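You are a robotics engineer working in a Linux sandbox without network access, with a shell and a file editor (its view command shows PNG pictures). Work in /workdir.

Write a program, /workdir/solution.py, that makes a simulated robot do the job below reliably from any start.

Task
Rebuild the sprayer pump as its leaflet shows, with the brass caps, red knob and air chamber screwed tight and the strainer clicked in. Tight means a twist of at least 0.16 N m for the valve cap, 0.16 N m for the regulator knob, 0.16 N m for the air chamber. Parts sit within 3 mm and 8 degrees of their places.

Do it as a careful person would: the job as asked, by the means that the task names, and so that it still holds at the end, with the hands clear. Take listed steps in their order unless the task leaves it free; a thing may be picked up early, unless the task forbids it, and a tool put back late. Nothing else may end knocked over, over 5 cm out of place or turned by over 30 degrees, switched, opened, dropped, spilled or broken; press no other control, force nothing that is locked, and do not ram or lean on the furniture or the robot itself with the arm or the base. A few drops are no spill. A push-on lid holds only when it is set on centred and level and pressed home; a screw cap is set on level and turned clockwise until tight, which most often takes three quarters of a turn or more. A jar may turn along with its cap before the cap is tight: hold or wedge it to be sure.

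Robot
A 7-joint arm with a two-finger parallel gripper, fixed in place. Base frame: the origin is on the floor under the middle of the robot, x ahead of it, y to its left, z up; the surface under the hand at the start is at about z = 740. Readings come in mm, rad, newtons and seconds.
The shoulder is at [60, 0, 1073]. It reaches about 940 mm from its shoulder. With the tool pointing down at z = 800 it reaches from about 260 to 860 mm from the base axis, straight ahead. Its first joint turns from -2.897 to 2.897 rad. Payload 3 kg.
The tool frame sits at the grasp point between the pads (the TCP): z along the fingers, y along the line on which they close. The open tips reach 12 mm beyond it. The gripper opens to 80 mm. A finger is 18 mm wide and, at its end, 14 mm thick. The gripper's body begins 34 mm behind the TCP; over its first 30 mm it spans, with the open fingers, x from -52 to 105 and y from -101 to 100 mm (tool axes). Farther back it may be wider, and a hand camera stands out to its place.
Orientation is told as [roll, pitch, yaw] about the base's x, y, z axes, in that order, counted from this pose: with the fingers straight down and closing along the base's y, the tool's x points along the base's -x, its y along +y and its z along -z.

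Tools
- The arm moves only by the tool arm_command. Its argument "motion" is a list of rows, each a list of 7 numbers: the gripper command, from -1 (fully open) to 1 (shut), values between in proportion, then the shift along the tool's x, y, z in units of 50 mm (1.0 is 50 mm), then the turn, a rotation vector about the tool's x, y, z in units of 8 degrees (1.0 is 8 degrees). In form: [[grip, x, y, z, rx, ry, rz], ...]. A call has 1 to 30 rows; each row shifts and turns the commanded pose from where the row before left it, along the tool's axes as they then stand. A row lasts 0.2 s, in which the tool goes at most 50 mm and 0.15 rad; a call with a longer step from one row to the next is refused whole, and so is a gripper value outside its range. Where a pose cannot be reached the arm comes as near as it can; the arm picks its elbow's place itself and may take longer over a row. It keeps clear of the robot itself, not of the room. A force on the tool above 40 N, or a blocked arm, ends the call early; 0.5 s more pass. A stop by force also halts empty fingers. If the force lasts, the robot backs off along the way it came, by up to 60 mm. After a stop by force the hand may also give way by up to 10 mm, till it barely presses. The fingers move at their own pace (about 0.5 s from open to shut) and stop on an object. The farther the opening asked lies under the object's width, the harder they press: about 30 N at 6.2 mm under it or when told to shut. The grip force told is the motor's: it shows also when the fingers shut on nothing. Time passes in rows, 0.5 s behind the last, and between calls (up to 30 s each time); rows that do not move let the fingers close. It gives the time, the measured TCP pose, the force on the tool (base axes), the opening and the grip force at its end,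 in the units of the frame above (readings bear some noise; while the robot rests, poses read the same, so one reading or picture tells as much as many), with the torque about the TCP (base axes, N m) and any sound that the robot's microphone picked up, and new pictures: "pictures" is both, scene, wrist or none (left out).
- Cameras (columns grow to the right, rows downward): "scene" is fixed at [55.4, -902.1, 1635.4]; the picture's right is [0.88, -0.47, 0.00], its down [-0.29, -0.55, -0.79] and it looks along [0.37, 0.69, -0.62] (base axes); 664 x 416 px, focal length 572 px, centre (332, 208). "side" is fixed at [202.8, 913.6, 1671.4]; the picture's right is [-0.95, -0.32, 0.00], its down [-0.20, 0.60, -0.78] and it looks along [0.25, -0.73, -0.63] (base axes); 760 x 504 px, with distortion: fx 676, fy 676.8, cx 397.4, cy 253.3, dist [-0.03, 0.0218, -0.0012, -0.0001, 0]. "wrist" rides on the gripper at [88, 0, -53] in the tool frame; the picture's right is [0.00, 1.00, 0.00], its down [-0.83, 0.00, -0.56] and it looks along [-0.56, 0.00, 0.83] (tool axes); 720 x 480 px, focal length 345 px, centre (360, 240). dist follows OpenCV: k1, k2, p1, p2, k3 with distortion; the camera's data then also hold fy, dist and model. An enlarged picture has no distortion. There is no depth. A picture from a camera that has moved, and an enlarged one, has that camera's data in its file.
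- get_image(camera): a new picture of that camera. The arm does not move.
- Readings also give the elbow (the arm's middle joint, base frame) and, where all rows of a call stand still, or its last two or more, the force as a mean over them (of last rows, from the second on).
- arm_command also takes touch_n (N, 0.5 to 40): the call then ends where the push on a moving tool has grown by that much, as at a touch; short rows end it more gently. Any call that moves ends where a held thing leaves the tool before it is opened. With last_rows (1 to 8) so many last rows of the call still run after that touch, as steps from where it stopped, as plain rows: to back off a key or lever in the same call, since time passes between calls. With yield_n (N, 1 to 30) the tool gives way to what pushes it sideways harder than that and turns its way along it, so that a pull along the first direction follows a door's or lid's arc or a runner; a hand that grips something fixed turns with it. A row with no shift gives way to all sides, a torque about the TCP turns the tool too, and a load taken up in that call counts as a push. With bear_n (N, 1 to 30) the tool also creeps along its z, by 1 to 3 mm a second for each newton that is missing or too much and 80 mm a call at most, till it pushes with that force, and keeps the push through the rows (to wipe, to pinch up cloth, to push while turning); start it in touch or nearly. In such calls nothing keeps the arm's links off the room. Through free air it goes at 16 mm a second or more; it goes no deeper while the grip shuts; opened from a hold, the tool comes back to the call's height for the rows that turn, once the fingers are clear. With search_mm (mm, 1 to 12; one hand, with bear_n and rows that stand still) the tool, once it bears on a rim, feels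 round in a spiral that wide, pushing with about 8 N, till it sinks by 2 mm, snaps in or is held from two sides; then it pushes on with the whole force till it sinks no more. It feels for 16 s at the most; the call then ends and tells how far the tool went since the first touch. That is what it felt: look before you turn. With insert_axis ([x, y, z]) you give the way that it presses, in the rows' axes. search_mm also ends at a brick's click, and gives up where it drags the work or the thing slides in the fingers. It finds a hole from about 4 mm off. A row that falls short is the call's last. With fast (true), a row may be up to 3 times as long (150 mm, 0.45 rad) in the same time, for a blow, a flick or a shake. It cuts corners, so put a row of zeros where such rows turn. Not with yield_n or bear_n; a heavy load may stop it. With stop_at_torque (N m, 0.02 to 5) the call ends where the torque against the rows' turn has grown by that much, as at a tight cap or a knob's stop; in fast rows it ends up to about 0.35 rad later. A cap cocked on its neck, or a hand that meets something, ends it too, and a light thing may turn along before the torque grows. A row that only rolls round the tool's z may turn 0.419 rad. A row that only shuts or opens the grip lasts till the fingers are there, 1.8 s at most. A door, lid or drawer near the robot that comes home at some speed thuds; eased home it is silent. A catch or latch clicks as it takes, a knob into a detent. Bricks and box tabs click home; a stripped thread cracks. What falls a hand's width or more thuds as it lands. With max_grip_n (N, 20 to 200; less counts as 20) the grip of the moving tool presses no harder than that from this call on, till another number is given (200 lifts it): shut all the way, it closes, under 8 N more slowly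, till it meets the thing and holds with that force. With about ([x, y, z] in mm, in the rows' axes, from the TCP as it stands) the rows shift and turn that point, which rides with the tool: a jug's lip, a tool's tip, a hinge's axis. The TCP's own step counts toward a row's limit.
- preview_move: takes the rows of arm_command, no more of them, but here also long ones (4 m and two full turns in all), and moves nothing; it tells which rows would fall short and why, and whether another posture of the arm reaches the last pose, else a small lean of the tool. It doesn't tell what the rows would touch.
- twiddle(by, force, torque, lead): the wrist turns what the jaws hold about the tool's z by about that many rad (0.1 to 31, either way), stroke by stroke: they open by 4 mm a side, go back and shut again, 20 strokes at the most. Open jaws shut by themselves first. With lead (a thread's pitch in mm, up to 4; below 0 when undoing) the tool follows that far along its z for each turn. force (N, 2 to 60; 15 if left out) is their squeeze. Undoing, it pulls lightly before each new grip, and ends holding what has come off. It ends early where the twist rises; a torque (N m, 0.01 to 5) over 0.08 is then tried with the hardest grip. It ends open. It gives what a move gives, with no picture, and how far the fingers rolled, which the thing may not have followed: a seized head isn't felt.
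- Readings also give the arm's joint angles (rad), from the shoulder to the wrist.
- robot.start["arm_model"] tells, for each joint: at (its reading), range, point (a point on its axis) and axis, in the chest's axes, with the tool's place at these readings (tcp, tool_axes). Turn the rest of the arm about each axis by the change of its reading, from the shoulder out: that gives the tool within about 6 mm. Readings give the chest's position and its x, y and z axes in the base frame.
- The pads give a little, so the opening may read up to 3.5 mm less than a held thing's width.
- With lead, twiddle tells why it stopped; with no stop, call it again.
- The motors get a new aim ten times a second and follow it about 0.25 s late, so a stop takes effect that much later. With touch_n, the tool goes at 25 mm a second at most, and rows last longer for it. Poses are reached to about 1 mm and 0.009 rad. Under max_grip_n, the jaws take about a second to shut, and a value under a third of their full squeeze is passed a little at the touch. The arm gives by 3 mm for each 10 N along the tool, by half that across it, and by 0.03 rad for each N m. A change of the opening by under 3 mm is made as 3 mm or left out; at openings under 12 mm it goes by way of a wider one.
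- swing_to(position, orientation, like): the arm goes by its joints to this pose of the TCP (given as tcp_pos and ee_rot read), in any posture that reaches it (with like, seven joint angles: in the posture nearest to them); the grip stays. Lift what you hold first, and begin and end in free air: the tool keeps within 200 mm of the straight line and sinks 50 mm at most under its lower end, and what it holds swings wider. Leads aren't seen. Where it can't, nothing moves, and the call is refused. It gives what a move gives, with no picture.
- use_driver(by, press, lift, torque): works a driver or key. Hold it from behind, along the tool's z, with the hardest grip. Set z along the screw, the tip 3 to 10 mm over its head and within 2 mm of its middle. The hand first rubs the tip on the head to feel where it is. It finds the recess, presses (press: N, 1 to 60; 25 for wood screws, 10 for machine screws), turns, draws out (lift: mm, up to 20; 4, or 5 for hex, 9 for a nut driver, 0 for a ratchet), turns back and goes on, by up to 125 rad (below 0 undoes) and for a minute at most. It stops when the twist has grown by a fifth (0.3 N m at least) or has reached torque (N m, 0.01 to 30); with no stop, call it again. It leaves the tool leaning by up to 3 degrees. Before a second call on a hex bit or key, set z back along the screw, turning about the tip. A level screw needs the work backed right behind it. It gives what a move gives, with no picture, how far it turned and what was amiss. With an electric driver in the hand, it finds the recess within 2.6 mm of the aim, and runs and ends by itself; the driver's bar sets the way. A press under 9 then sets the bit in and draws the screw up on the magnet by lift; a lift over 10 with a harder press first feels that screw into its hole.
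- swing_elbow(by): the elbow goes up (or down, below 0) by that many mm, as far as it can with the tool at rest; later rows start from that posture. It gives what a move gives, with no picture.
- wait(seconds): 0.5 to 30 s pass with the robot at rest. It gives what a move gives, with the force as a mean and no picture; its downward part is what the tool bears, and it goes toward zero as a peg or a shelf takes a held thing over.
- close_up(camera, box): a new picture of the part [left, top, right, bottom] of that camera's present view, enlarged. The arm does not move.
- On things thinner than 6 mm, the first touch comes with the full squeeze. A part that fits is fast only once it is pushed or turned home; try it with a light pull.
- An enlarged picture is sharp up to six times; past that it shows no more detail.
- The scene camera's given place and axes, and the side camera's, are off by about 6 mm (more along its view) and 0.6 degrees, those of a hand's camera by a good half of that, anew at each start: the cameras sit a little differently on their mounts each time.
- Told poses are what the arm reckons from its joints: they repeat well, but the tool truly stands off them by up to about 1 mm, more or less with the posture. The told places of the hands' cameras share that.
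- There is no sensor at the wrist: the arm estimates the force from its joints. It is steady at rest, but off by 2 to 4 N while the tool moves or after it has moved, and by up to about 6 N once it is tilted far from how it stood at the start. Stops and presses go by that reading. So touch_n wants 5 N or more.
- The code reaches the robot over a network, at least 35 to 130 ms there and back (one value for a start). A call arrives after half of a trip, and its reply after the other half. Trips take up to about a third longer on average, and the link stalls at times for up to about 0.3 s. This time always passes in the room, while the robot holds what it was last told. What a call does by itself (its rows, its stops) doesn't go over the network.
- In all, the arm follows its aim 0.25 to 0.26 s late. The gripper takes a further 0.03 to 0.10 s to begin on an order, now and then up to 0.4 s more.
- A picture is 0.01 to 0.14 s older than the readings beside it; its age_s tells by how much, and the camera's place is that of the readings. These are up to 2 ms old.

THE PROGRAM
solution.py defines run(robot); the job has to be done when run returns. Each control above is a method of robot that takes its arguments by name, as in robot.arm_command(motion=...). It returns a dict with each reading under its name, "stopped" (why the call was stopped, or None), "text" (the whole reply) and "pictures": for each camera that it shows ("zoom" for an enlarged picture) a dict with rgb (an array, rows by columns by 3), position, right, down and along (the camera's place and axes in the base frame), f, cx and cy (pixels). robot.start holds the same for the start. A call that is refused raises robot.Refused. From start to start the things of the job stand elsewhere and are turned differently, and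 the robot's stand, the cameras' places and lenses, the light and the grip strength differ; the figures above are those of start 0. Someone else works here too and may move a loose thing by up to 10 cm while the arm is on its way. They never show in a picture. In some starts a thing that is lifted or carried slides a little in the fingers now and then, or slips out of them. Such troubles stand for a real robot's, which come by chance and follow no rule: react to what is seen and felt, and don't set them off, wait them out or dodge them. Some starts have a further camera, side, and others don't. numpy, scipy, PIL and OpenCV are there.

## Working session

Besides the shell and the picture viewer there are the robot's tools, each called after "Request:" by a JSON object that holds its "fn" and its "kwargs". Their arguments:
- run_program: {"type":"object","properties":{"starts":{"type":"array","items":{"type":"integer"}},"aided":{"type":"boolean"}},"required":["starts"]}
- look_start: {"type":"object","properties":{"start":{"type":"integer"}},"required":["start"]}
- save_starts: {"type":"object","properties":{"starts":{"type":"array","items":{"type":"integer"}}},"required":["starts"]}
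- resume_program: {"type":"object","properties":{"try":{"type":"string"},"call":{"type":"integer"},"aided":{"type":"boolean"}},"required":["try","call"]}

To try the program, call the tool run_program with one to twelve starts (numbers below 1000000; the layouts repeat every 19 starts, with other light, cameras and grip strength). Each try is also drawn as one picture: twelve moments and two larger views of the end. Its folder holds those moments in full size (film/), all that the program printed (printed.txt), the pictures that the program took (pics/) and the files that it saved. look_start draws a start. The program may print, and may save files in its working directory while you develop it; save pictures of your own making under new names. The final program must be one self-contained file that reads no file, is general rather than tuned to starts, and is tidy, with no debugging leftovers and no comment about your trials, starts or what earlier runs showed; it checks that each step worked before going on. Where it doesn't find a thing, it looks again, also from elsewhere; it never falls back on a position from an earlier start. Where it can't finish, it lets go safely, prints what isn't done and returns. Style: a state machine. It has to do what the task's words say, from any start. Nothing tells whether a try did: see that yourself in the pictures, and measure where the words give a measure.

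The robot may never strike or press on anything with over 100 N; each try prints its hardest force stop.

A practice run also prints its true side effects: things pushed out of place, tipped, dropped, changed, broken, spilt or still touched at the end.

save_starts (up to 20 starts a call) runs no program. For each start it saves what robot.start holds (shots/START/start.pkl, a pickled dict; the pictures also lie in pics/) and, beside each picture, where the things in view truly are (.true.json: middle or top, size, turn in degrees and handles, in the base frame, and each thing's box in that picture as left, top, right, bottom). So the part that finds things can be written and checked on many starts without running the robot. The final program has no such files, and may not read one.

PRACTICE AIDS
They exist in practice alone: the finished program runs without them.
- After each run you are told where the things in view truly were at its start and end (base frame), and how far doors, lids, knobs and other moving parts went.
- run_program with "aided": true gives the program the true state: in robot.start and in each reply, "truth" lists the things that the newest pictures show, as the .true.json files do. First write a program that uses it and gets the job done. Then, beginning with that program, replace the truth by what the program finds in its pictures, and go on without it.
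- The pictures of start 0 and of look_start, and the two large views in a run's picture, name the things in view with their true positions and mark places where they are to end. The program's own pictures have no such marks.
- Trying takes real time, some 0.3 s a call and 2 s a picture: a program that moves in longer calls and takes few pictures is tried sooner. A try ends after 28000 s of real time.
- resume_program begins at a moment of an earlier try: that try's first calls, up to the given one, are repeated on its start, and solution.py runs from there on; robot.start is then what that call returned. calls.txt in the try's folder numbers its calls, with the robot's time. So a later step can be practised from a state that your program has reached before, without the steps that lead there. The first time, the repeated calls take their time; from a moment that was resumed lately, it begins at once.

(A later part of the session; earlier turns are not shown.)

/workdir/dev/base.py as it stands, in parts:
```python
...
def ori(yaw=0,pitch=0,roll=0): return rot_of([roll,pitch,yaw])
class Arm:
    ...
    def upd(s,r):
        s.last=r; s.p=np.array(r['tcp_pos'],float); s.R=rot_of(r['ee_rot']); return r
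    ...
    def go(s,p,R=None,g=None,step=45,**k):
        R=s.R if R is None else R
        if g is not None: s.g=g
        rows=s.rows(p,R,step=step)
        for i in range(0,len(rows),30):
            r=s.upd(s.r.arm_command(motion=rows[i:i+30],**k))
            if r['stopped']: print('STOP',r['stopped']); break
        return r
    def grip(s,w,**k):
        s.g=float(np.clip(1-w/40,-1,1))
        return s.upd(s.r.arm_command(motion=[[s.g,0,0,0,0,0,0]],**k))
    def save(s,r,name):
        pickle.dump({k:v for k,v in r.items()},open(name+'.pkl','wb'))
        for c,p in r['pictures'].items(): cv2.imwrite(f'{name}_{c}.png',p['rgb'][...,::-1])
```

Request:
{"fn": "run_program", "kwargs": {"starts": [0], "aided": true}}

```text
start 0: the program ran to its end; ended at 10 s after 9 calls; force stops 0; side effects: none; picture: runs/002_start0/film.png
truly, at the start (base frame, mm): valve seat middle [767.0, -125.0, 744.0], turned 46.0 degrees; valve ball middle [550.0, 207.0, 748.0], turned 165.0 degrees; valve seat middle [826.0, 132.0, 744.0], turned 154.0 degrees; valve ball middle [587.0, 209.0, 748.0], turned -107.0 degrees; valve seat middle [747.0, -66.0, 744.0], turned 153.0 degrees; valve ball middle [572.0, 274.0, 748.0], turned -109.0 degrees; valve seat middle [775.0, 20.0, 744.0], turned -170.0 degrees; valve ball middle [541.0, 237.0, 748.0], turned -92.0 degrees; valve cage middle [421.0, 131.0, 751.0], turned 94.0 degrees; valve cage middle [700.0, 39.0, 751.0], turned 45.0 degrees; valve cage middle [410.0, -8.0, 751.0], turned -4.0 degrees; regulator plunger middle [779.0, 258.0, 754.0], turned -142.0 degrees; regulator spring middle [777.0, 125.0, 751.0], turned 44.0 degrees; sealing ring middle [680.0, -285.0, 757.0], turned -90.0 degrees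; valve cap middle [491.0, -37.0, 751.0], turned -106.0 degrees; valve cap middle [774.0, -218.0, 751.0], turned -17.0 degrees
truly, at the end (base frame, mm): valve seat middle [767.0, -125.0, 744.0], turned 46.0 degrees; valve ball middle [550.0, 207.0, 748.0], turned 165.0 degrees; valve seat middle [826.0, 132.0, 744.0], turned 154.0 degrees; valve ball middle [587.0, 209.0, 748.0], turned -107.0 degrees; valve seat middle [747.0, -66.0, 744.0], turned 153.0 degrees; valve ball middle [572.0, 274.0, 748.0], turned -109.0 degrees; valve seat middle [775.0, 20.0, 744.0], turned -170.0 degrees; valve ball middle [541.0, 237.0, 748.0], turned -92.0 degrees; valve cage middle [421.0, 131.0, 751.0], turned 94.0 degrees; valve cage middle [700.0, 39.0, 751.0], turned 45.0 degrees; valve cage middle [410.0, -8.0, 751.0], turned -4.0 degrees; regulator plunger middle [779.0, 258.0, 754.0], turned -142.0 degrees; regulator spring middle [777.0, 125.0, 751.0], turned 44.0 degrees; sealing ring middle [680.0, -285.0, 757.0], turned -90.0 degrees; valve cap middle [491.0, -37.0, 751.0], turned -106.0 degrees; valve cap middle [774.0, -218.0, 751.0], turned -17.0 degrees
 array([ 5.879e-01, -5.000e-04,  8.089e-01]), 'along': array([ 0.8089, -0.0037, -0.5879]), 'f': 1034.8, 'cx': 0.0, 'cy': 420.0, 'age_s': 0.039, 'rgb': (480, 720, 3)}
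3.00 times; it has an f, cx and cy of its own {'position': array([ 600.1, -109.8, 1040.8]), 'right': array([ 0.0035,  1.    , -0.0019]), 'down': array([ 5.879e-01, -5.000e-04,  8.090e-01]), 'along': array([ 0.809 , -0.0039, -0.5879]), 'f': 1034.8, 'cx': 720.0, 'cy': 0.0, 'age_s': 0.043, 'rgb': (480, 720, 3)}
3.00 times; it has an f, cx and cy of its own {'position': array([ 600.1, -109.8, 1040.8]), 'right': array([ 0.0036,  1.    , -0.002 ]), 'down': array([ 5.877e-01, -5.000e-04,  8.091e-01]), 'along': array([ 0.8091, -0.0041, -0.5877]), 'f': 1034.8, 'cx': 0.0, 'cy': 0.0, 'age_s': 0.023, 'rgb': (480, 720, 3)}
time_s: 4.1
tcp_pos: [641.7, -99.0, 900.1]
ee_rot: [0.002, -0.009, 0.0]
wrist_force: [1.1, -0.3, 0.9]
ft_torque: [-0.03, -0.2, -0.18]
opening: 80.0
gripper_force: 0.0
joint angles: [0.159, 0.368, -0.335, 2.073, 0.187, 0.717, -0.297]
elbow: [249.0, 3.0, 1340.0]
joints allow a turn about the tool's z of: [2.793, -4.014]
chest position: [-0.0, -0.0, 1073.0]
chest axes: [[1.0, 0.0, -0.0002], [0.0, 1.0, 0.0], [0.0002, 0.0, 1.0]]
time_s: 5.7
tcp_pos: [639.9, -100.0, 949.8]
ee_rot: [-0.007, 0.588, -0.005]
wrist_force: [1.2, 0.0, -0.7]
ft_torque: [0.1, 0.12, 0.06]
opening: 80.0
gripper_force: 0.0
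joint angles: [0.138, 0.654, -0.368, 1.445, 0.094, 1.656, -0.241]
elbow: [314.9, 6.0, 1277.0]
joints allow a turn about the tool's z of: [2.793, -3.665]
chest position: [-0.2, -0.0, 1073.0]
chest axes: [[1.0, 0.0, 0.0], [0.0, 1.0, 0.0], [0.0, 0.0, 1.0]]
time_s: 7.2
tcp_pos: [538.9, -279.6, 879.3]
ee_rot: [0.005, 0.002, 0.005]
wrist_force: [0.8, 2.4, 0.2]
ft_torque: [-0.29, -0.18, -0.06]
opening: 80.0
gripper_force: 0.0
joint angles: [-0.105, 0.34, -0.421, 2.197, 0.236, 0.649, -0.7]
elbow: [231.9, -52.2, 1345.8]
joints allow a turn about the tool's z of: [3.316, -3.142]
chest position: [-0.3, -0.0, 1073.0]
chest axes: [[1.0, 0.0, 0.0001], [0.0, 1.0, 0.0], [-0.0001, 0.0, 1.0]]
time_s: 9.8
tcp_pos: [722.6, 129.7, 878.4]
ee_rot: [-0.004, 0.005, 0.002]
wrist_force: [1.6, -1.9, 1.2]
ft_torque: [0.17, 0.01, -0.01]
opening: 80.0
gripper_force: 0.1
joint angles: [0.398, 0.627, -0.234, 1.696, 0.182, 0.845, 0.084]
elbow: [298.0, 78.9, 1281.8]
joints allow a turn about the tool's z of: [2.269, -4.363]
chest position: [-0.2, -0.0, 1073.0]
chest axes: [[1.0, 0.0001, -0.0001], [-0.0001, 1.0, 0.0], [0.0001, 0.0, 1.0]]
```

```bash
cd /workdir; ls -R runs | head -70; head -c 5000 runs/002_start0/printed.txt; cat runs/002_start0/calls.txt
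```

```text
runs:
002_start0

runs/002_start0:
calls.txt
film
film.png
leaf0.pkl
leaf0_wrist.png
leafz0.pkl
leafz0_zoom.png
leafz1.pkl
leafz1_zoom.png
leafz2.pkl
leafz2_zoom.png
leafz3.pkl
leafz3_zoom.png
pics
printed.txt
pump0.pkl
pump0_wrist.png
pump1.pkl
pump1_wrist.png
pump2.pkl
pump2_wrist.png
pump3.pkl
pump3_wrist.png
solution.py

runs/002_start0/film:
00_0s.png
01_0s.png
02_0s.png
03_6s.png
04_6s.png
05_6s.png
06_6s.png
07_6s.png
08_6s.png
09_10s.png
10_10s.png
11_10s.png

runs/002_start0/pics:
000_scene.json
000_scene.png
000_side.json
000_side.png
000_wrist.json
000_wrist.png
001_wrist.json
001_wrist.png
002_zoom.json
002_zoom.png
003_zoom.json
003_zoom.png
004_zoom.json
004_zoom.png
005_zoom.json
005_zoom.png
006_wrist.json
006_wrist.png
007_wrist.json
007_wrist.png
009_wrist.json
009_wrist.png
010_wrist.json
010_wrist.png
[{'name': 'valve seat', 'centre': [767.0, -125.0, 744.0], 'size': [22.0, 22.0, 9.0], 'yaw': 46.0, 'tilt': 0, 'foot_top_z': [740.0, 749.0]}, {'name': 'valve ball', 'centre': [550.0, 207.0, 748.0], 'size': [16.0, 16.0, 16.0], 'yaw': 165.0, 'tilt': 0, 'foot_top_z': [740.0, 756.0]}, {'name': 'valve seat', 'centre': [826.0, 132.0, 744.0], 'size': [22.0, 22.0, 9.0], 'yaw': 154.0, 'tilt': 0, 'foot_top_z': [740.0, 749.0]}, {'name': 'valve ball', 'centre': [587.0, 209.0, 748.0], 'size': [16.0, 16.0, 16.0], 'yaw': -107.0, 'tilt': 0, 'foot_top_z': [740.0, 756.0]}, {'name': 'valve seat', 'centre': [747.0, -66.0, 744.0], 'size': [22.0, 22.0, 9.0], 'yaw': 153.0, 'tilt': 0, 'foot_top_z': [740.0, 749.0]}, {'name': 'valve ball', 'centre': [572.0, 274.0, 748.0], 'size': [16.0, 16.0, 16.0], 'yaw': -109.0, 'tilt': 0, 'foot_top_z': [740.0, 756.0]}, {'name': 'valve seat', 'centre': [775.0, 20.0, 744.0], 'size': [22.0, 22.0, 9.0], 'yaw': -170.0, 'tilt': 0, 'foot_top_z':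 [740.0, 749.0]}, {'name': 'valve ball', 'centre': [541.0, 237.0, 748.0], 'size': [16.0, 16.0, 16.0], 'yaw': -92.0, 'tilt': 0, 'foot_top_z': [740.0, 756.0]}, {'name': 'valve cage', 'centre': [421.0, 131.0, 751.0], 'size': [22.0, 22.0, 22.0], 'yaw': 94.0, 'tilt': 0, 'foot_top_z': [740.0, 762.0]}, {'name': 'valve cage', 'centre': [700.0, 39.0, 751.0], 'size': [22.0, 22.0, 22.0], 'yaw': 45.0, 'tilt': 0, 'foot_top_z': [740.0, 762.0]}, {'name': 'valve cage', 'centre': [410.0, -8.0, 751.0], 'size': [22.0, 22.0, 22.0], 'yaw': -4.0, 'tilt': 0, 'foot_top_z': [740.0, 762.0]}, {'name': 'regulator plunger', 'centre': [779.0, 258.0, 754.0], 'size': [22.0, 22.0, 29.0], 'yaw': -142.0, 'tilt': 0, 'foot_top_z': [740.0, 769.0]}, {'name': 'regulator spring', 'centre': [777.0, 125.0, 751.0], 'size': [21.0, 21.0, 22.0], 'yaw': 44.0, 'tilt': 0, 'foot_top_z': [740.0, 762.0]}, {'name': 'sealing ring', 'centre': [680.0, -285.0, 757.0], 'size': [40.0, 40.0, 4.0], 'yaw': -90.0, 'tilt': 0, 'foot_top_z': [755.0, 759.0]}, {'name': 'valve cap', 'centre': [491.0, -37.0, 751.0], 'size': [37.0, 37.0, 22.0], 'yaw': -106.0, 'tilt': 0, 'foot_top_z': [740.0, 762.0]}, {'name': 'valve cap', 'centre': [774.0, -218.0, 751.0], 'size': [37.0, 37.0, 22.0], 'yaw': -17.0, 'tilt': 0, 'foot_top_z': [740.0, 762.0]}]
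time_s: 2.6
tcp_pos: [699.9, -111.3, 1019.7]
ee_rot: [0.0, -0.344, -0.002]
wrist_force: [-0.1, 0.8, 2.3]
ft_torque: [-0.11, -0.2, 0.02]
opening: 80.0
gripper_force: 0.1
joint angles: [0.155, 0.229, -0.342, 2.035, 0.248, 0.564, -0.353]
elbow: [210.1, -5.1, 1363.0]
joints allow a turn about the tool's z of: [2.793, -3.491]
chest position: [-0.2, -0.0, 1073.0]
chest axes: [[1.0, 0.0, 0.0], [0.0, 1.0, 0.0], [0.0, 0.0, 1.0]]
dict_keys(['stopped', 'text', 'time_s', 'tcp_pos', 'ee_rot', 'wrist_force', 'ft_torque', 'opening', 'gripper_force', 'joint angles', 'elbow', "joints allow a turn about the tool's z of", 'chest position', 'chest axes', 'truth', 'pictures'])
3.00 times; it has an f, cx and cy of its own {'position': array([ 599.9, -110.5, 1040.2]), 'right': array([ 2.8e-03,  1.0e+00, -9.0e-04]), 'down': array([ 0.5891, -0.0009,  0.8082]), 'along': array([ 0.8081, -0.0028, -0.5891]), 'f': 1034.8, 'cx': 720.0, 'cy': 420.0, 'age_s': 0.039, 'rgb': (480, 720, 3)}
3.00 times; it has an f, cx and cy of its own {'position': array([ 600.1, -110. , 1040.7]), 'right': array([ 0.0032,  1.    , -0.0017]), 'down': array([ 5.879e-01, -5.000e-04,  8.089e-01]), 'along': array([ 0.8089, -0.0037, -0.5879]), 'f': 1034.8, 'cx': 0.0, 'cy': 420.0, 'age_s': 0.039, 'rgb': (480, 720, 3)}
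3.00 times; it has an f, cx and cy of its own {'position': array([ 600.1, -109.8, 1040.8]), 'right': array([ 0.0035,  1.    , -0.0019]), 'down': array([ 5.879e-01, -5.000e-04,  8.090e-01]), 'along': array([ 0.809 , -0.0039, -0.5879]), 'f': 1034.8, 'cx': 720.0, 'cy': 0.0, 'age_s': 0.043, 'rgb': (480, 720, 3)}
3.00 times; it has an f, cx and cy of its own {'position': array([ 600.1, -109.8, 1040.8]), 'right': array([ 0.0036,  1.    , -0.002 ]), 'down': array([ 5.877e-01, -5.000e-04,  8.091e-01]), 'along': array([ 0.8091, -0.0041, -0.5877]), 'f': 1034.8, 'cx': 0.0, 'cy': 0.0, 'age_s': 0.023, 'rgb': (480, 720, 3)}
time_s: 4.1
tcp_pos: [641.7, -99.0, 900.1]
ee_rot: [0.002, -0.009, 0.0]
wrist_force: [1.1, -0.3, 0.9]
ft_torque: [-0.03, -0.2, -0.18]
opening: 80.0
gripper_force: 0.0
joint angles: [0.159, 0.368, -0.335, 2.073, 0.187, 0.717, -0.297]
elbow: [249.0, 3.0, 1340.0]
joints allow a turn about the tool's z of: [2.793, -4.014]
chest position: [-0.0, -0.0, 1073.0]
chest axes: [[1.0, 0.0, -0.0002], [0.0, 1.0, 0.0], [0.0002, 0.0, 1.0]]
time_s: 5.7
tcp_pos: [639.9, -100.0, 949.8]
ee_rot: [-0.007, 0.588, -0.005]
wrist_force: [1.2, 0.0, -0.7]
ft_torque: [0.1, 0.12, 0.06]
opening: 80.0
gripper_force: 0.0
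joint angles: [0.138, 0.654, -0.368, 1.445, 0.094, 1.656, -0.241]
elbow: [314.9, 6.0, 1277.0]
joints allow a turn about the tool's z of: [2.793, -3.665]
chest position: [-0.2, -0.0, 1073.0]
chest axes: [[1.0, 0.0, 0.0], [0.0, 1.0, 0.0], [0.0, 0.0, 1.0]]
ti1 2.6 s arm_command
2 2.6 s close_up
3 2.8 s close_up
4 2.8 s close_up
5 2.9 s close_up
6 4.1 s arm_command
7 5.7 s arm_command
8 7.2 s arm_command
9 9.8 s arm_command
```

```bash
cd /workdir/runs/002_start0; python3 -c "
import cv2,numpy as np
z=[cv2.imread(f'leafz{i}_zoom.png') for i in range(4)]
cv2.imwrite('../../pics/leaf.png',np.vstack([np.hstack(z[:2]),np.hstack(z[2:])])[::-1,::-1])
z=[cv2.imread(f'pump{i}_wrist.png') for i in range(4)]
cv2.imwrite('../../pics/pump.png',np.vstack([np.hstack(z[:2]),np.hstack(z[2:])]))
"
```

```text
(no output)
```

View /workdir/pics/leaf.png

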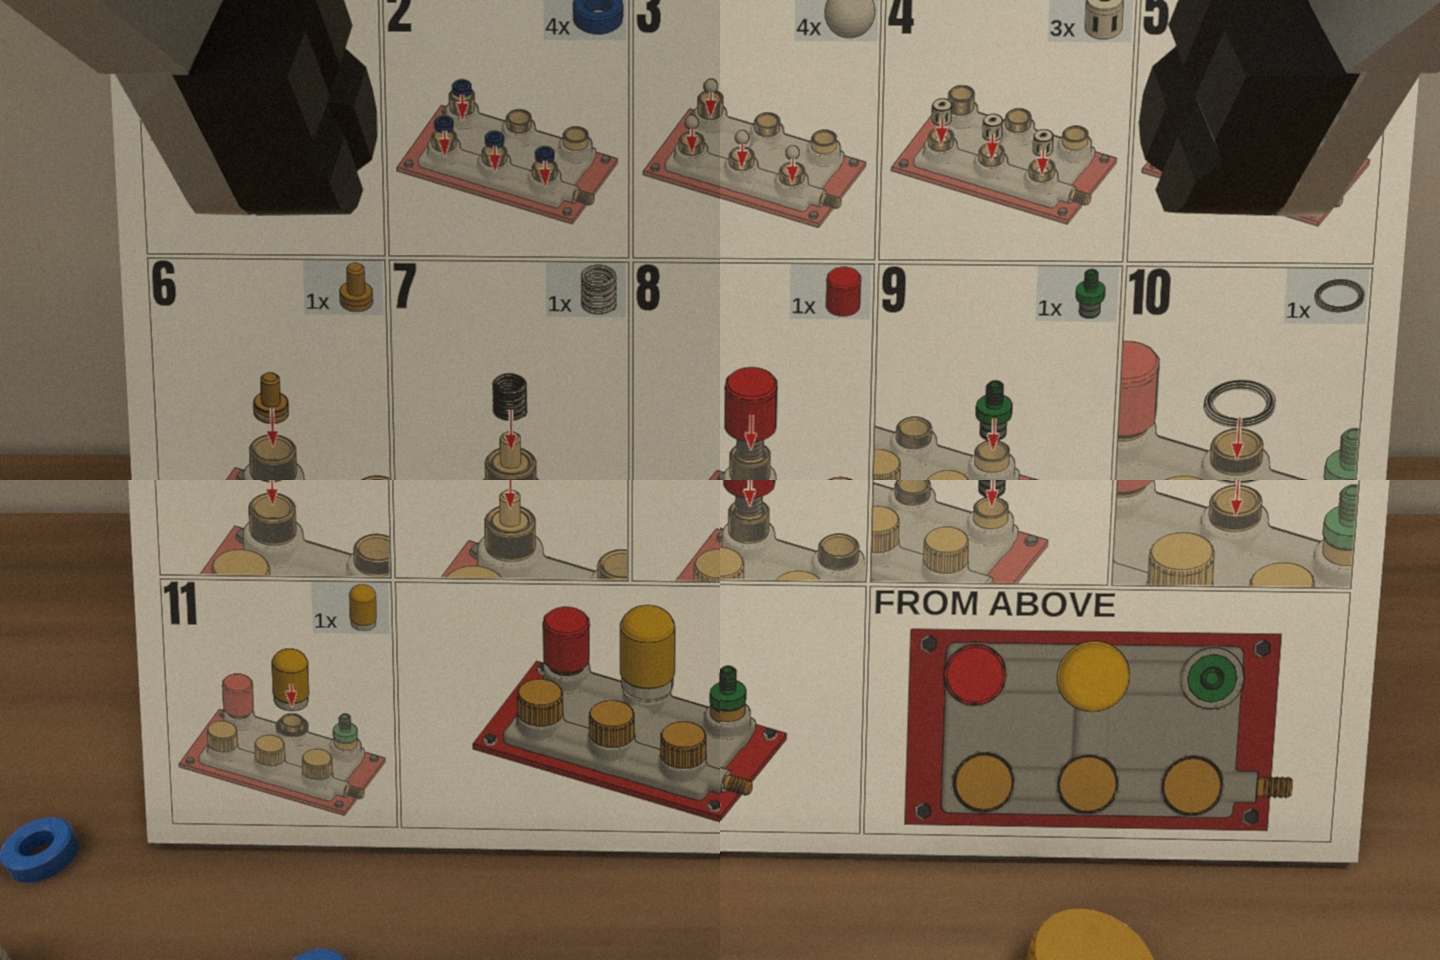

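View /workdir/pics/pump.png

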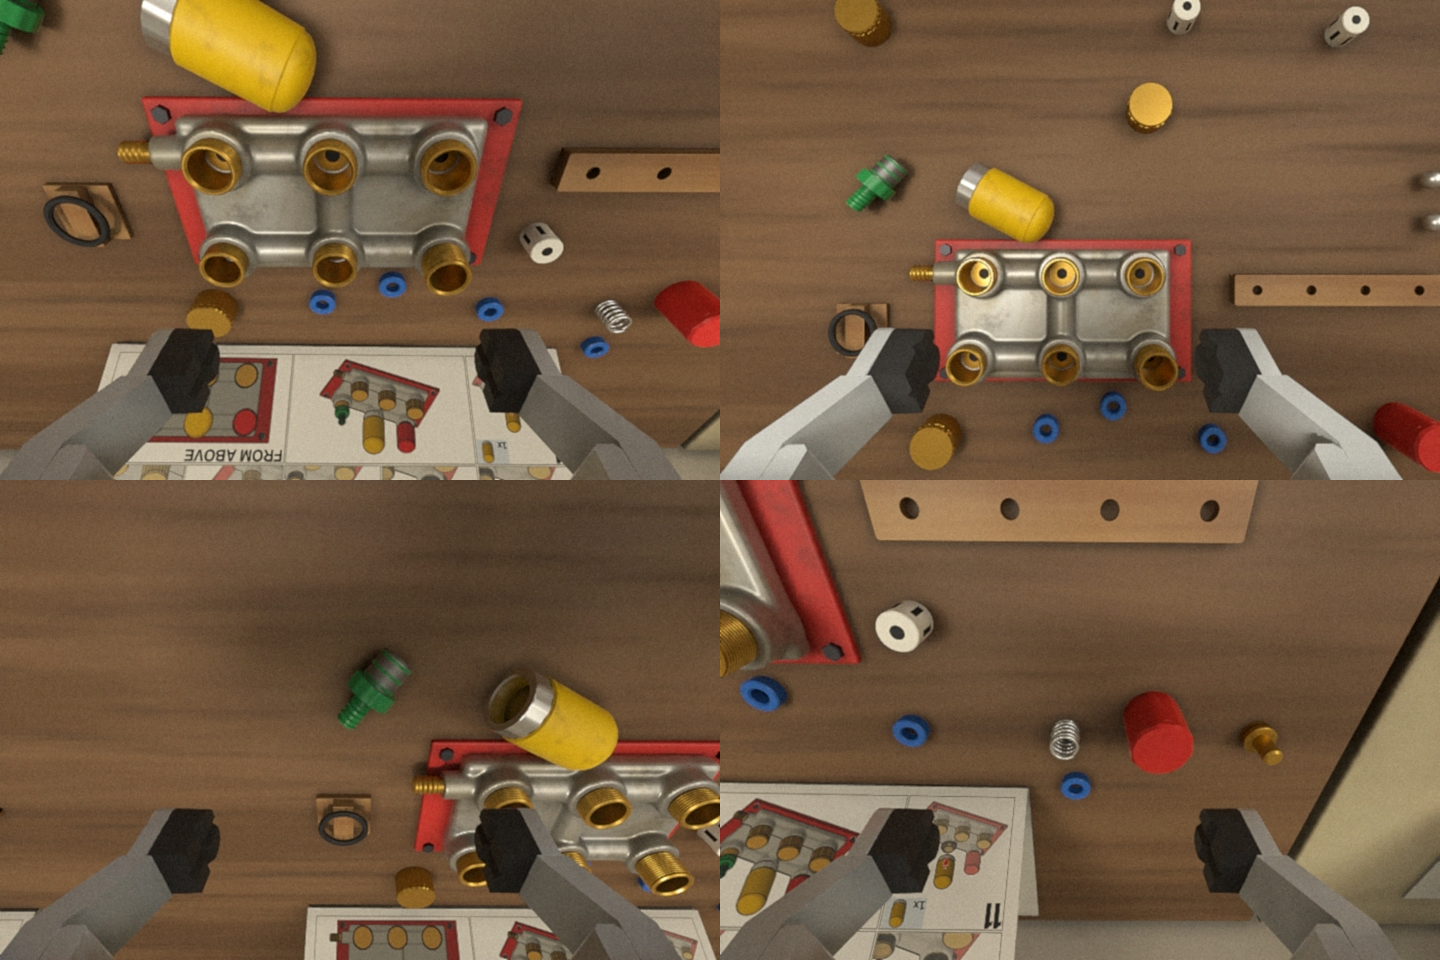

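View /workdir/runs/002_start0/film.png

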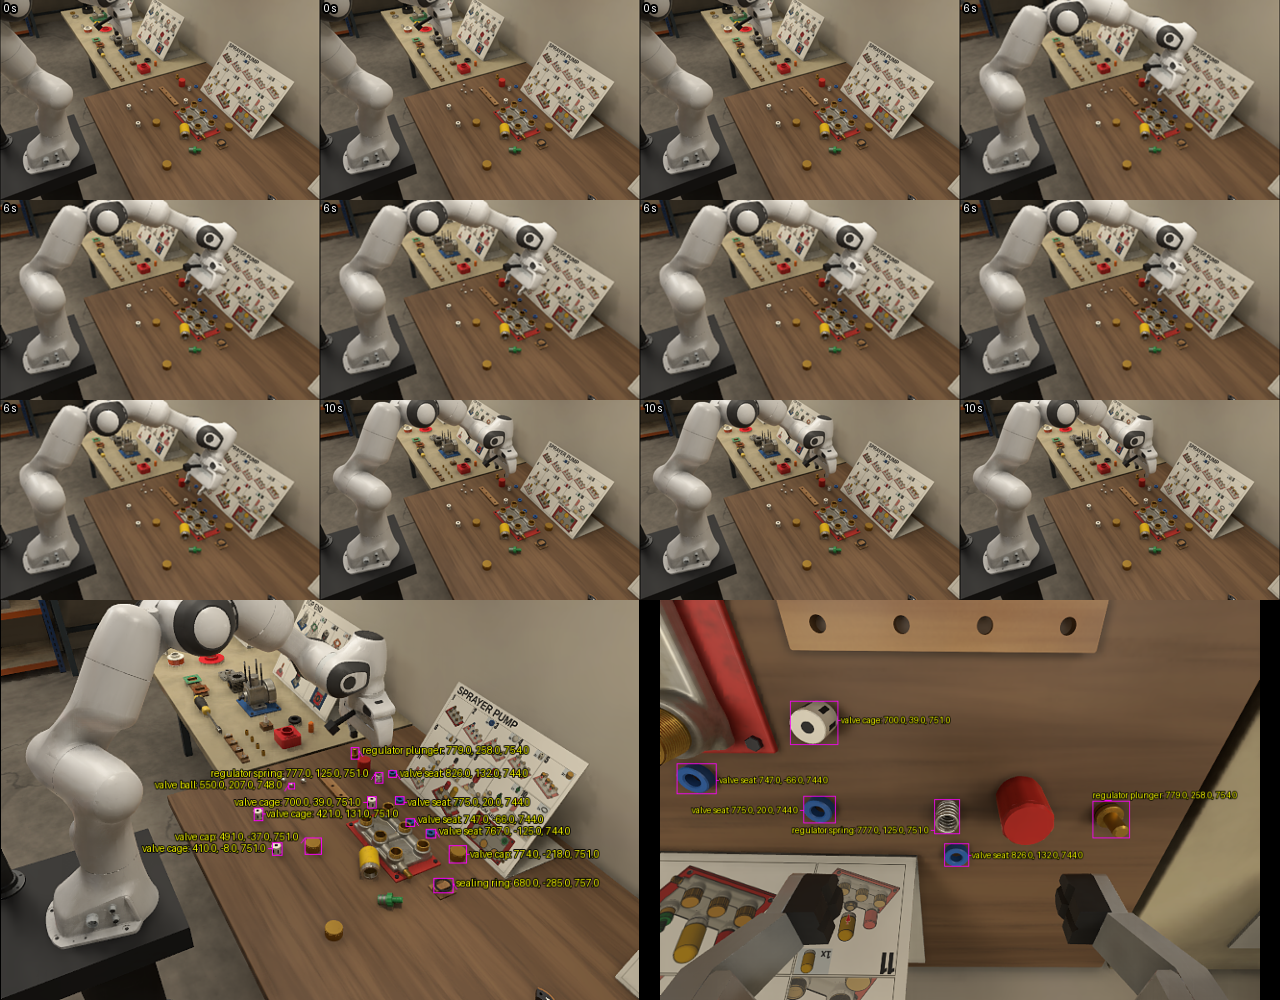

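```bash
cd /workdir/runs/002_start0; python3 -c "
import pickle
for n in ['leaf0','leafz0','pump0','pump1','pump2','pump3']:
    d=pickle.load(open(n+'.pkl','rb')); print(n,[t['name'] for t in d.get('truth',[])])
"; cd /workdir; python3 -c "
import json
for s in range(19):
  seen={}
  for c in ['scene','wrist','side']:
    d=json.load(open(f'shots/{s}/pics/000_{c}.true.json'))
    for t in d['things']:
        seen[(t['name'],tuple(t.get('centre',[])))]=t
  print(s,' '.join(f\"{k[0].split()[-1][:4]}({k[1][0]:.0f},{k[1][1]:.0f},{k[1][2]:.0f}{'' if not seen[k].get('tilt') else ' T%d'%seen[k]['tilt']})\" for k in sorted(seen)))
"; python3 -c "
import cv2
a=cv2.imread('/workdir/runs/002_start0/film/11_10s.png');print(a.shape)"
```

```text
leaf0 ['valve seat', 'valve ball', 'valve seat', 'valve ball', 'valve seat', 'valve ball', 'valve seat', 'valve ball', 'valve cage', 'valve cage', 'valve cage', 'regulator plunger', 'regulator spring', 'sealing ring', 'valve cap', 'valve cap']
leafz0 ['valve seat', 'valve ball', 'valve seat', 'valve ball', 'valve seat', 'valve ball', 'valve seat', 'valve ball', 'valve cage', 'valve cage', 'valve cage', 'regulator plunger', 'regulator spring', 'sealing ring', 'valve cap', 'valve cap']
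pump0 ['valve seat', 'valve ball', 'valve seat', 'valve ball', 'valve seat', 'valve ball', 'valve seat', 'valve ball', 'valve cage', 'valve cage', 'valve cage', 'regulator plunger', 'regulator spring', 'sealing ring', 'valve cap', 'valve cap']
pump1 ['valve seat', 'valve ball', 'valve seat', 'valve ball', 'valve seat', 'valve ball', 'valve seat', 'valve ball', 'valve cage', 'valve cage', 'valve cage', 'regulator plunger', 'regulator spring', 'sealing ring', 'valve cap', 'valve cap']
pump2 ['valve seat', 'valve ball', 'valve seat', 'valve ball', 'valve seat', 'valve ball', 'valve seat', 'valve ball', 'valve cage', 'valve cage', 'valve cage', 'regulator plunger', 'regulator spring', 'sealing ring', 'valve cap', 'valve cap']
pump3 ['valve seat', 'valve ball', 'valve seat', 'valve ball', 'valve seat', 'valve ball', 'valve seat', 'valve ball', 'valve cage', 'valve cage', 'valve cage', 'regulator plunger', 'regulator spring', 'sealing ring', 'valve cap', 'valve cap']
0 plun(779,258,754) spri(777,125,751) ring(680,-285,757) ball(541,237,748) ball(550,207,748) ball(572,274,748) ball(587,209,748) cage(410,-8,751) cage(421,131,751) cage(700,39,751) cap(491,-37,751) cap(774,-218,751) seat(747,-66,744) seat(767,-125,744) seat(775,20,744) seat(826,132,744)
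1 plun(572,182,754) spri(505,237,751) ring(680,-285,757) ball(563,-47,748) ball(589,7,748) ball(751,95,748) ball(790,38,748) cage(474,114,751) cage(680,287,751) cage(855,155,751) cap(509,-466,751) cap(543,-124,751) seat(419,44,744) seat(530,81,744) seat(542,6,744) seat(771,-71,744)
2 plun(469,-38,754) spri(729,342,751) ring(680,-235,757) ball(510,-112,748) ball(596,79,748) ball(674,290,748) ball(789,137,748) cage(523,37,751) cage(750,218,751) cage(794,84,751) cap(539,-29,751) cap(578,-242,751) seat(446,274,744) seat(721,135,744) seat(781,14,744) seat(784,-187,744)
3 plun(460,-66,754) spri(617,310,751) ring(680,-235,757) ball(581,80,748) ball(595,196,748) ball(753,208,748) ball(815,173,748) cage(421,200,751) cage(528,38,751) cage(852,281,751) cap(786,-122,751) cap(857,-309,751) seat(504,234,744) seat(729,104,744) seat(745,2,744) seat(773,160,744)
4 plun(835,71,754) spri(769,106,751) ring(732,-333,757) ball(628,-91,748) ball(635,68,748) ball(734,-271,754) ball(819,-16,748) cage(484,-165,751) cage(813,-59,751) cage(833,-115,751) cap(651,-360,751) cap(808,-337,751) seat(552,-248,744) seat(595,-37,744) seat(632,124,744) seat(779,38,744)
5 plun(785,-161,754) spri(931,146,751) ring(680,-385,757) ball(606,179,748) ball(735,-360,748) ball(763,67,748) ball(779,-102,748) cage(793,-230,751) cage(803,179,751) cage(863,76,751) cap(455,-397,751) cap(477,-230,751) seat(539,-108,744) seat(568,-332,744) seat(723,21,744) seat(780,-282,744)
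6 plun(746,-88,754) spri(772,89,751) ring(680,-185,757) ball(527,303,748) ball(607,329,748) ball(800,-12,748) ball(820,38,748 T77) cage(526,-27,751) cage(630,383,751) cage(787,194,751) cap(691,-342,751) cap(740,-249,751) seat(466,-16,744) seat(497,208,744) seat(708,152,744) seat(773,280,744)
7 plun(464,438,754) spri(472,691,751) ring(718,315,757) ball(392,791,748) ball(406,754,748) ball(450,373,748) ball(736,445,748) cage(369,405,751) cage(631,529,751) cage(685,484,751) cap(592,152,751) cap(907,220,751) seat(318,543,744) seat(414,706,744) seat(527,318,744) seat(550,258,744)
8 plun(505,215,754) spri(874,210,751) ring(680,-235,757) ball(511,-45,748) ball(538,130,748) ball(539,23,748) ball(712,227,748) cage(401,241,751) cage(590,181,751) cage(738,150,751) cap(606,-289,751) cap(776,81,751) seat(505,314,744) seat(543,85,744) seat(575,302,744) seat(696,333,744)
9 plun(563,-34,754) spri(711,240,751) ring(680,-285,757) ball(562,-101,748) ball(600,219,748) ball(688,200,748) ball(764,-12,748) cage(566,50,751) cage(637,281,751) cage(736,113,751) cap(583,-276,751) cap(767,-191,751) seat(482,-120,744) seat(517,47,744) seat(700,185,744) seat(777,178,744)
10 plun(731,315,754) spri(489,102,751) ring(680,-135,757) ball(447,100,748) ball(496,229,748) ball(602,264,748) ball(725,399,748) cage(432,296,751) cage(528,167,751) cage(542,360,751) cap(494,-71,751) cap(565,53,751) seat(419,221,744) seat(576,-104,744) seat(746,29,744) seat(775,399,744)
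11 plun(585,160,754) spri(709,111,751) ring(680,-385,757) ball(461,-73,748) ball(506,-162,748) ball(674,-48,748) ball(725,-84,748) cage(467,-121,751) cage(496,128,751) cage(734,-4,751) cap(582,-482,751) cap(749,-493,751) seat(721,182,744) seat(766,-244,744) seat(779,88,744) seat(903,147,744)
12 plun(776,206,754) spri(665,213,751) ring(680,-85,757) ball(492,342,748) ball(495,381,748) ball(539,411,748) ball(597,209,748) cage(580,283,751) cage(760,44,751) cage(778,257,751) cap(525,77,751) cap(669,-283,751) seat(578,391,744) seat(584,111,744) seat(594,460,744) seat(642,460,744)
13 plun(574,-503,754) spri(715,-418,751) ring(350,-612,757) ball(583,-127,748) ball(591,-387,748) ball(619,-490,748) ball(777,-370,748) cage(469,-610,751) cage(651,-449,751) cage(702,-153,751) cap(263,-490,751) cap(331,-357,751) seat(343,-248,744) seat(394,-409,744) seat(537,-218,744) seat(687,-368,744)
14 plun(514,9,754) spri(754,99,751) ring(680,-135,757) ball(507,379,748) ball(579,96,748) ball(752,413,748) ball(786,-14,748) cage(557,172,751) cage(756,308,751) cage(805,349,751) cap(624,-286,751) cap(744,190,751) seat(474,439,744) seat(511,198,744) seat(702,326,744) seat(847,316,744)
15 plun(557,96,754) spri(716,331,751) ring(680,-235,757) ball(552,115,748 T123) ball(596,200,748) ball(742,57,748) ball(820,-50,748 T85) cage(407,137,751) cage(535,-24,751) cage(587,251,751) cap(504,-131,751) cap(784,-293,751) seat(512,161,744) seat(538,314,744) seat(621,-277,744) seat(737,211,744)
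16 plun(797,52,754) spri(442,219,751) ring(680,-235,757) ball(515,209,748) ball(535,164,748) ball(605,162,748) ball(745,56,748) cage(746,317,751) cage(765,201,751) cage(772,266,751) cap(508,-8,751) cap(577,-200,751) seat(563,9,744) seat(691,161,744) seat(706,259,744) seat(762,145,744)
17 plun(755,-155,754) spri(733,287,751) ring(680,-185,757) ball(563,284,748) ball(569,-207,748) ball(779,206,748) ball(826,362,748) cage(428,56,751) cage(642,376,751) cage(776,92,751) cap(572,-353,751) cap(785,-354,751) seat(532,-14,744) seat(536,213,744) seat(565,-114,744) seat(709,224,744)
18 plun(600,287,754) spri(591,226,751) ring(680,-285,757) ball(578,3,748) ball(603,174,748) ball(735,209,748) ball(773,271,748) cage(567,109,751) cage(814,242,751) cage(859,246,751) cap(509,-63,751) cap(585,-485,751) seat(438,209,744) seat(538,-155,744) seat(750,252,744) seat(774,57,744)
(400, 640, 3)
```

```bash
cd /workdir; cat >> dev/base.py <<'EOF'
CAMP=np.array([88.,0,-53]); 
_a=np.radians(34.2); CAMR=np.array([[0,1,0],[-np.cos(_a),0,-np.sin(_a)],[-np.sin(_a),0,np.cos(_a)]]).T
def proj(pic,P):
    d=np.asarray(P,float)-pic['position']; z=d@pic['along']
    return np.stack([pic['cx']+pic['f']*(d@pic['right'])/z,pic['cy']+pic['f']*(d@pic['down'])/z],-1)
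def look_pose(P,dist,yaw,pitch,ang=0.0):
    R=ori(yaw,pitch); C=R@CAMR
    d=C@np.array([0,np.sin(ang),np.cos(ang)])
    cam=np.array(P,float)-d*dist
    return cam-R@CAMP,R
def still(a,n=3):
    return a.upd(a.r.arm_command(motion=[[a.g,0,0,0,0,0,0]]*n))
def zoom(a,P,half,name=None):
    C=a.R@CAMR; pic=dict(position=a.p+a.R@CAMP,right=C[:,0],down=C[:,1],along=C[:,2],f=344.9,cx=360,cy=240)
    u,v=proj(pic,P); z=(np.array(P)-pic['position'])@pic['along']; h=max(40,half*344.9/z); w=1.5*h
    u=np.clip(u,w,720-w); v=np.clip(v,h,480-h)
    r=a.r.close_up(camera='wrist',box=[int(u-w),int(v-h),int(u-w)+int(2*w),int(v-h)+int(2*h)])
    r['tcp_pos']=a.last['tcp_pos']; r['ee_rot']=a.last['ee_rot']
    if name: a.save(r,name)
    return r
EOF
cat > dev/e2.py <<'EOF'
def run(robot):
    a=Arm(robot)
    P=[660,-110,780]
    i=0
    for yaw,pitch,dist in [(0,0.59,260),(0,0,260),(1.2,0,280),(1.2,0.59,260),(-1.2,0.59,260),(-1.2,0,280),(0,-0.3,300)]:
        p,R=look_pose(P,dist,yaw,pitch,-0.2)
        print(p)
        p[2]=max(p[2],860)
        a.go(p,R); r=still(a); r=a.upd(robot.arm_command(motion=[[a.g,0,0,0,0,0,0]],pictures='wrist')); a.save(r,f'v{i}')
        z=zoom(a,P,85,f'vz{i}'); print(z.keys()); i+=1
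    a.go([600,-100,950],ori(1.57,0)); still(a)
    r=robot.get_image(camera='scene'); u,v=proj(r['pictures']['scene'],a.p+[0,0,100])
    a.save(robot.close_up(camera='scene',box=[int(u-120),int(v-80),int(u+120),int(v+80)]),'grip_open')
    a.grip(22); still(a)
    a.save(robot.close_up(camera='scene',box=[int(u-120),int(v-80),int(u+120),int(v+80)]),'grip_22')
    a.save(robot.get_image(camera='wrist'),'w22')
    a.grip(80)
    for n,P,h in [('seat',[775,20,744],20),('cage',[700,39,751],22),('spring',[777,125,751],22),('knob',[776,188,765],35),('plunger',[779,258,754],22),('ball',[587,209,748],16),('cap',[491,-37,751],28),('ring',[680,-285,752],35),('strainer',[545,-265,752],40),('chamber',[560,-160,760],55)]:
        for j,(pitch,dist) in enumerate([(-0.25,190),(0.5,190)]):
            p,R=look_pose(P,dist,0,pitch,-0.15 if j==0 else 0); p[2]=max(p[2],830)
            a.go([a.p[0],a.p[1],max(a.p[2],850)]); a.go(p,R); still(a); zoom(a,P,h,f'{n}{j}')
EOF
cat dev/base.py dev/e2.py > solution.py
```

```text
(no output)
```

Request:
{"fn": "run_program", "kwargs": {"starts": [0]}}

```text
start 0: the program ran to its end; ended at 118 s after 117 calls; force stops 0; side effects: none; picture: runs/003_start0/film.png
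truly, at the start (base frame, mm): valve seat middle [767.0, -125.0, 744.0], turned 46.0 degrees; valve ball middle [550.0, 207.0, 748.0], turned 165.0 degrees; valve seat middle [826.0, 132.0, 744.0], turned 154.0 degrees; valve ball middle [587.0, 209.0, 748.0], turned -107.0 degrees; valve seat middle [747.0, -66.0, 744.0], turned 153.0 degrees; valve ball middle [572.0, 274.0, 748.0], turned -109.0 degrees; valve seat middle [775.0, 20.0, 744.0], turned -170.0 degrees; valve ball middle [541.0, 237.0, 748.0], turned -92.0 degrees; valve cage middle [421.0, 131.0, 751.0], turned 94.0 degrees; valve cage middle [700.0, 39.0, 751.0], turned 45.0 degrees; valve cage middle [410.0, -8.0, 751.0], turned -4.0 degrees; regulator plunger middle [779.0, 258.0, 754.0], turned -142.0 degrees; regulator spring middle [777.0, 125.0, 751.0], turned 44.0 degrees; sealing ring middle [680.0, -285.0, 757.0], turned -90.0 degrees; valve cap middle [491.0, -37.0, 751.0], turned -106.0 degrees; valve cap middle [774.0, -218.0, 751.0], turned -17.0 degrees
truly, at the end (base frame, mm): valve seat middle [767.0, -125.0, 744.0], turned 46.0 degrees; valve ball middle [550.0, 207.0, 748.0], turned 165.0 degrees; valve seat middle [826.0, 132.0, 744.0], turned 154.0 degrees; valve ball middle [587.0, 209.0, 748.0], turned -107.0 degrees; valve seat middle [747.0, -66.0, 744.0], turned 153.0 degrees; valve ball middle [572.0, 274.0, 748.0], turned -109.0 degrees; valve seat middle [775.0, 20.0, 744.0], turned -170.0 degrees; valve ball middle [541.0, 237.0, 748.0], turned -92.0 degrees; valve cage middle [421.0, 131.0, 751.0], turned 94.0 degrees; valve cage middle [700.0, 39.0, 751.0], turned 45.0 degrees; valve cage middle [410.0, -8.0, 751.0], turned -4.0 degrees; regulator plunger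 middle [779.0, 258.0, 754.0], turned -142.0 degrees; regulator spring middle [777.0, 125.0, 751.0], turned 44.0 degrees; sealing ring middle [680.0, -285.0, 757.0], turned -90.0 degrees; valve cap middle [491.0, -37.0, 751.0], turned -106.0 degrees; valve cap middle [774.0, -218.0, 751.0], turned -17.0 degrees
[ 753.52955194 -110.          942.16815821]
dict_keys(['stopped', 'text', '2.15 times; it has an f, cx and cy of its own', 'pictures', 'tcp_pos', 'ee_rot'])
[ 647.49346702 -110.          966.7883167 ]
dict_keys(['stopped', 'text', '2.08 times; it has an f, cx and cy of its own', 'pictures', 'tcp_pos', 'ee_rot'])
[ 652.66667452 -128.86242504  985.23357184]
dict_keys(['stopped', 'text', '2.25 times; it has an f, cx and cy of its own', 'pictures', 'tcp_pos', 'ee_rot'])
[693.89115842 -22.8268019  942.16815821]
dict_keys(['stopped', 'text', '2.09 times; it has an f, cx and cy of its own', 'pictures', 'tcp_pos', 'ee_rot'])
[ 693.89115842 -197.1731981   942.16815821]
dict_keys(['stopped', 'text', '2.09 times; it has an f, cx and cy of its own', 'pictures', 'tcp_pos', 'ee_rot'])
[652.66667452 -91.13757496 985.23357184]
dict_keys(['stopped', 'text', '2.25 times; it has an f, cx and cy of its own', 'pictures', 'tcp_pos', 'ee_rot'])
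[ 567.17850747 -110.          985.42311797]
dict_keys(['stopped', 'text', '2.41 times; it has an f, cx and cy of its own', 'pictures', 'tcp_pos', 'ee_rot'])
```

```bash
cd /workdir/runs/003_start0; cat > /workdir/dev/mont.py <<'EOF'
import sys,cv2,numpy as np
def mont(files,out,cols=3,w=480,h=320):
    ims=[]
    for f in files:
        im=cv2.imread(f) if isinstance(f,str) else f
        im=cv2.resize(im,(w,h),interpolation=cv2.INTER_AREA)
        if isinstance(f,str): cv2.putText(im,f.split('/')[-1][:-4],(4,14),0,0.5,(255,255,255),1)
        ims.append(im)
    while len(ims)%cols: ims.append(ims[0]*0)
    cv2.imwrite(out,np.vstack([np.hstack(ims[i:i+cols]) for i in range(0,len(ims),cols)]))
if __name__=='__main__':
    mont(sys.argv[4:],sys.argv[1],int(sys.argv[2]),int(sys.argv[3]),int(sys.argv[3])*2//3)
EOF
python3 /workdir/dev/mont.py ../../pics/m1.png 2 720 vz0_zoom.png vz1_zoom.png vz2_zoom.png vz6_zoom.png
python3 /workdir/dev/mont.py ../../pics/m2.png 4 420 {seat,cage,spring,knob,plunger,ball,cap,ring,strainer,chamber}{0,1}_zoom.png
python3 /workdir/dev/mont.py ../../pics/m3.png 3 540 grip_open_zoom.png grip_22_zoom.png w22_wrist.png
```

```text
(no output)
```

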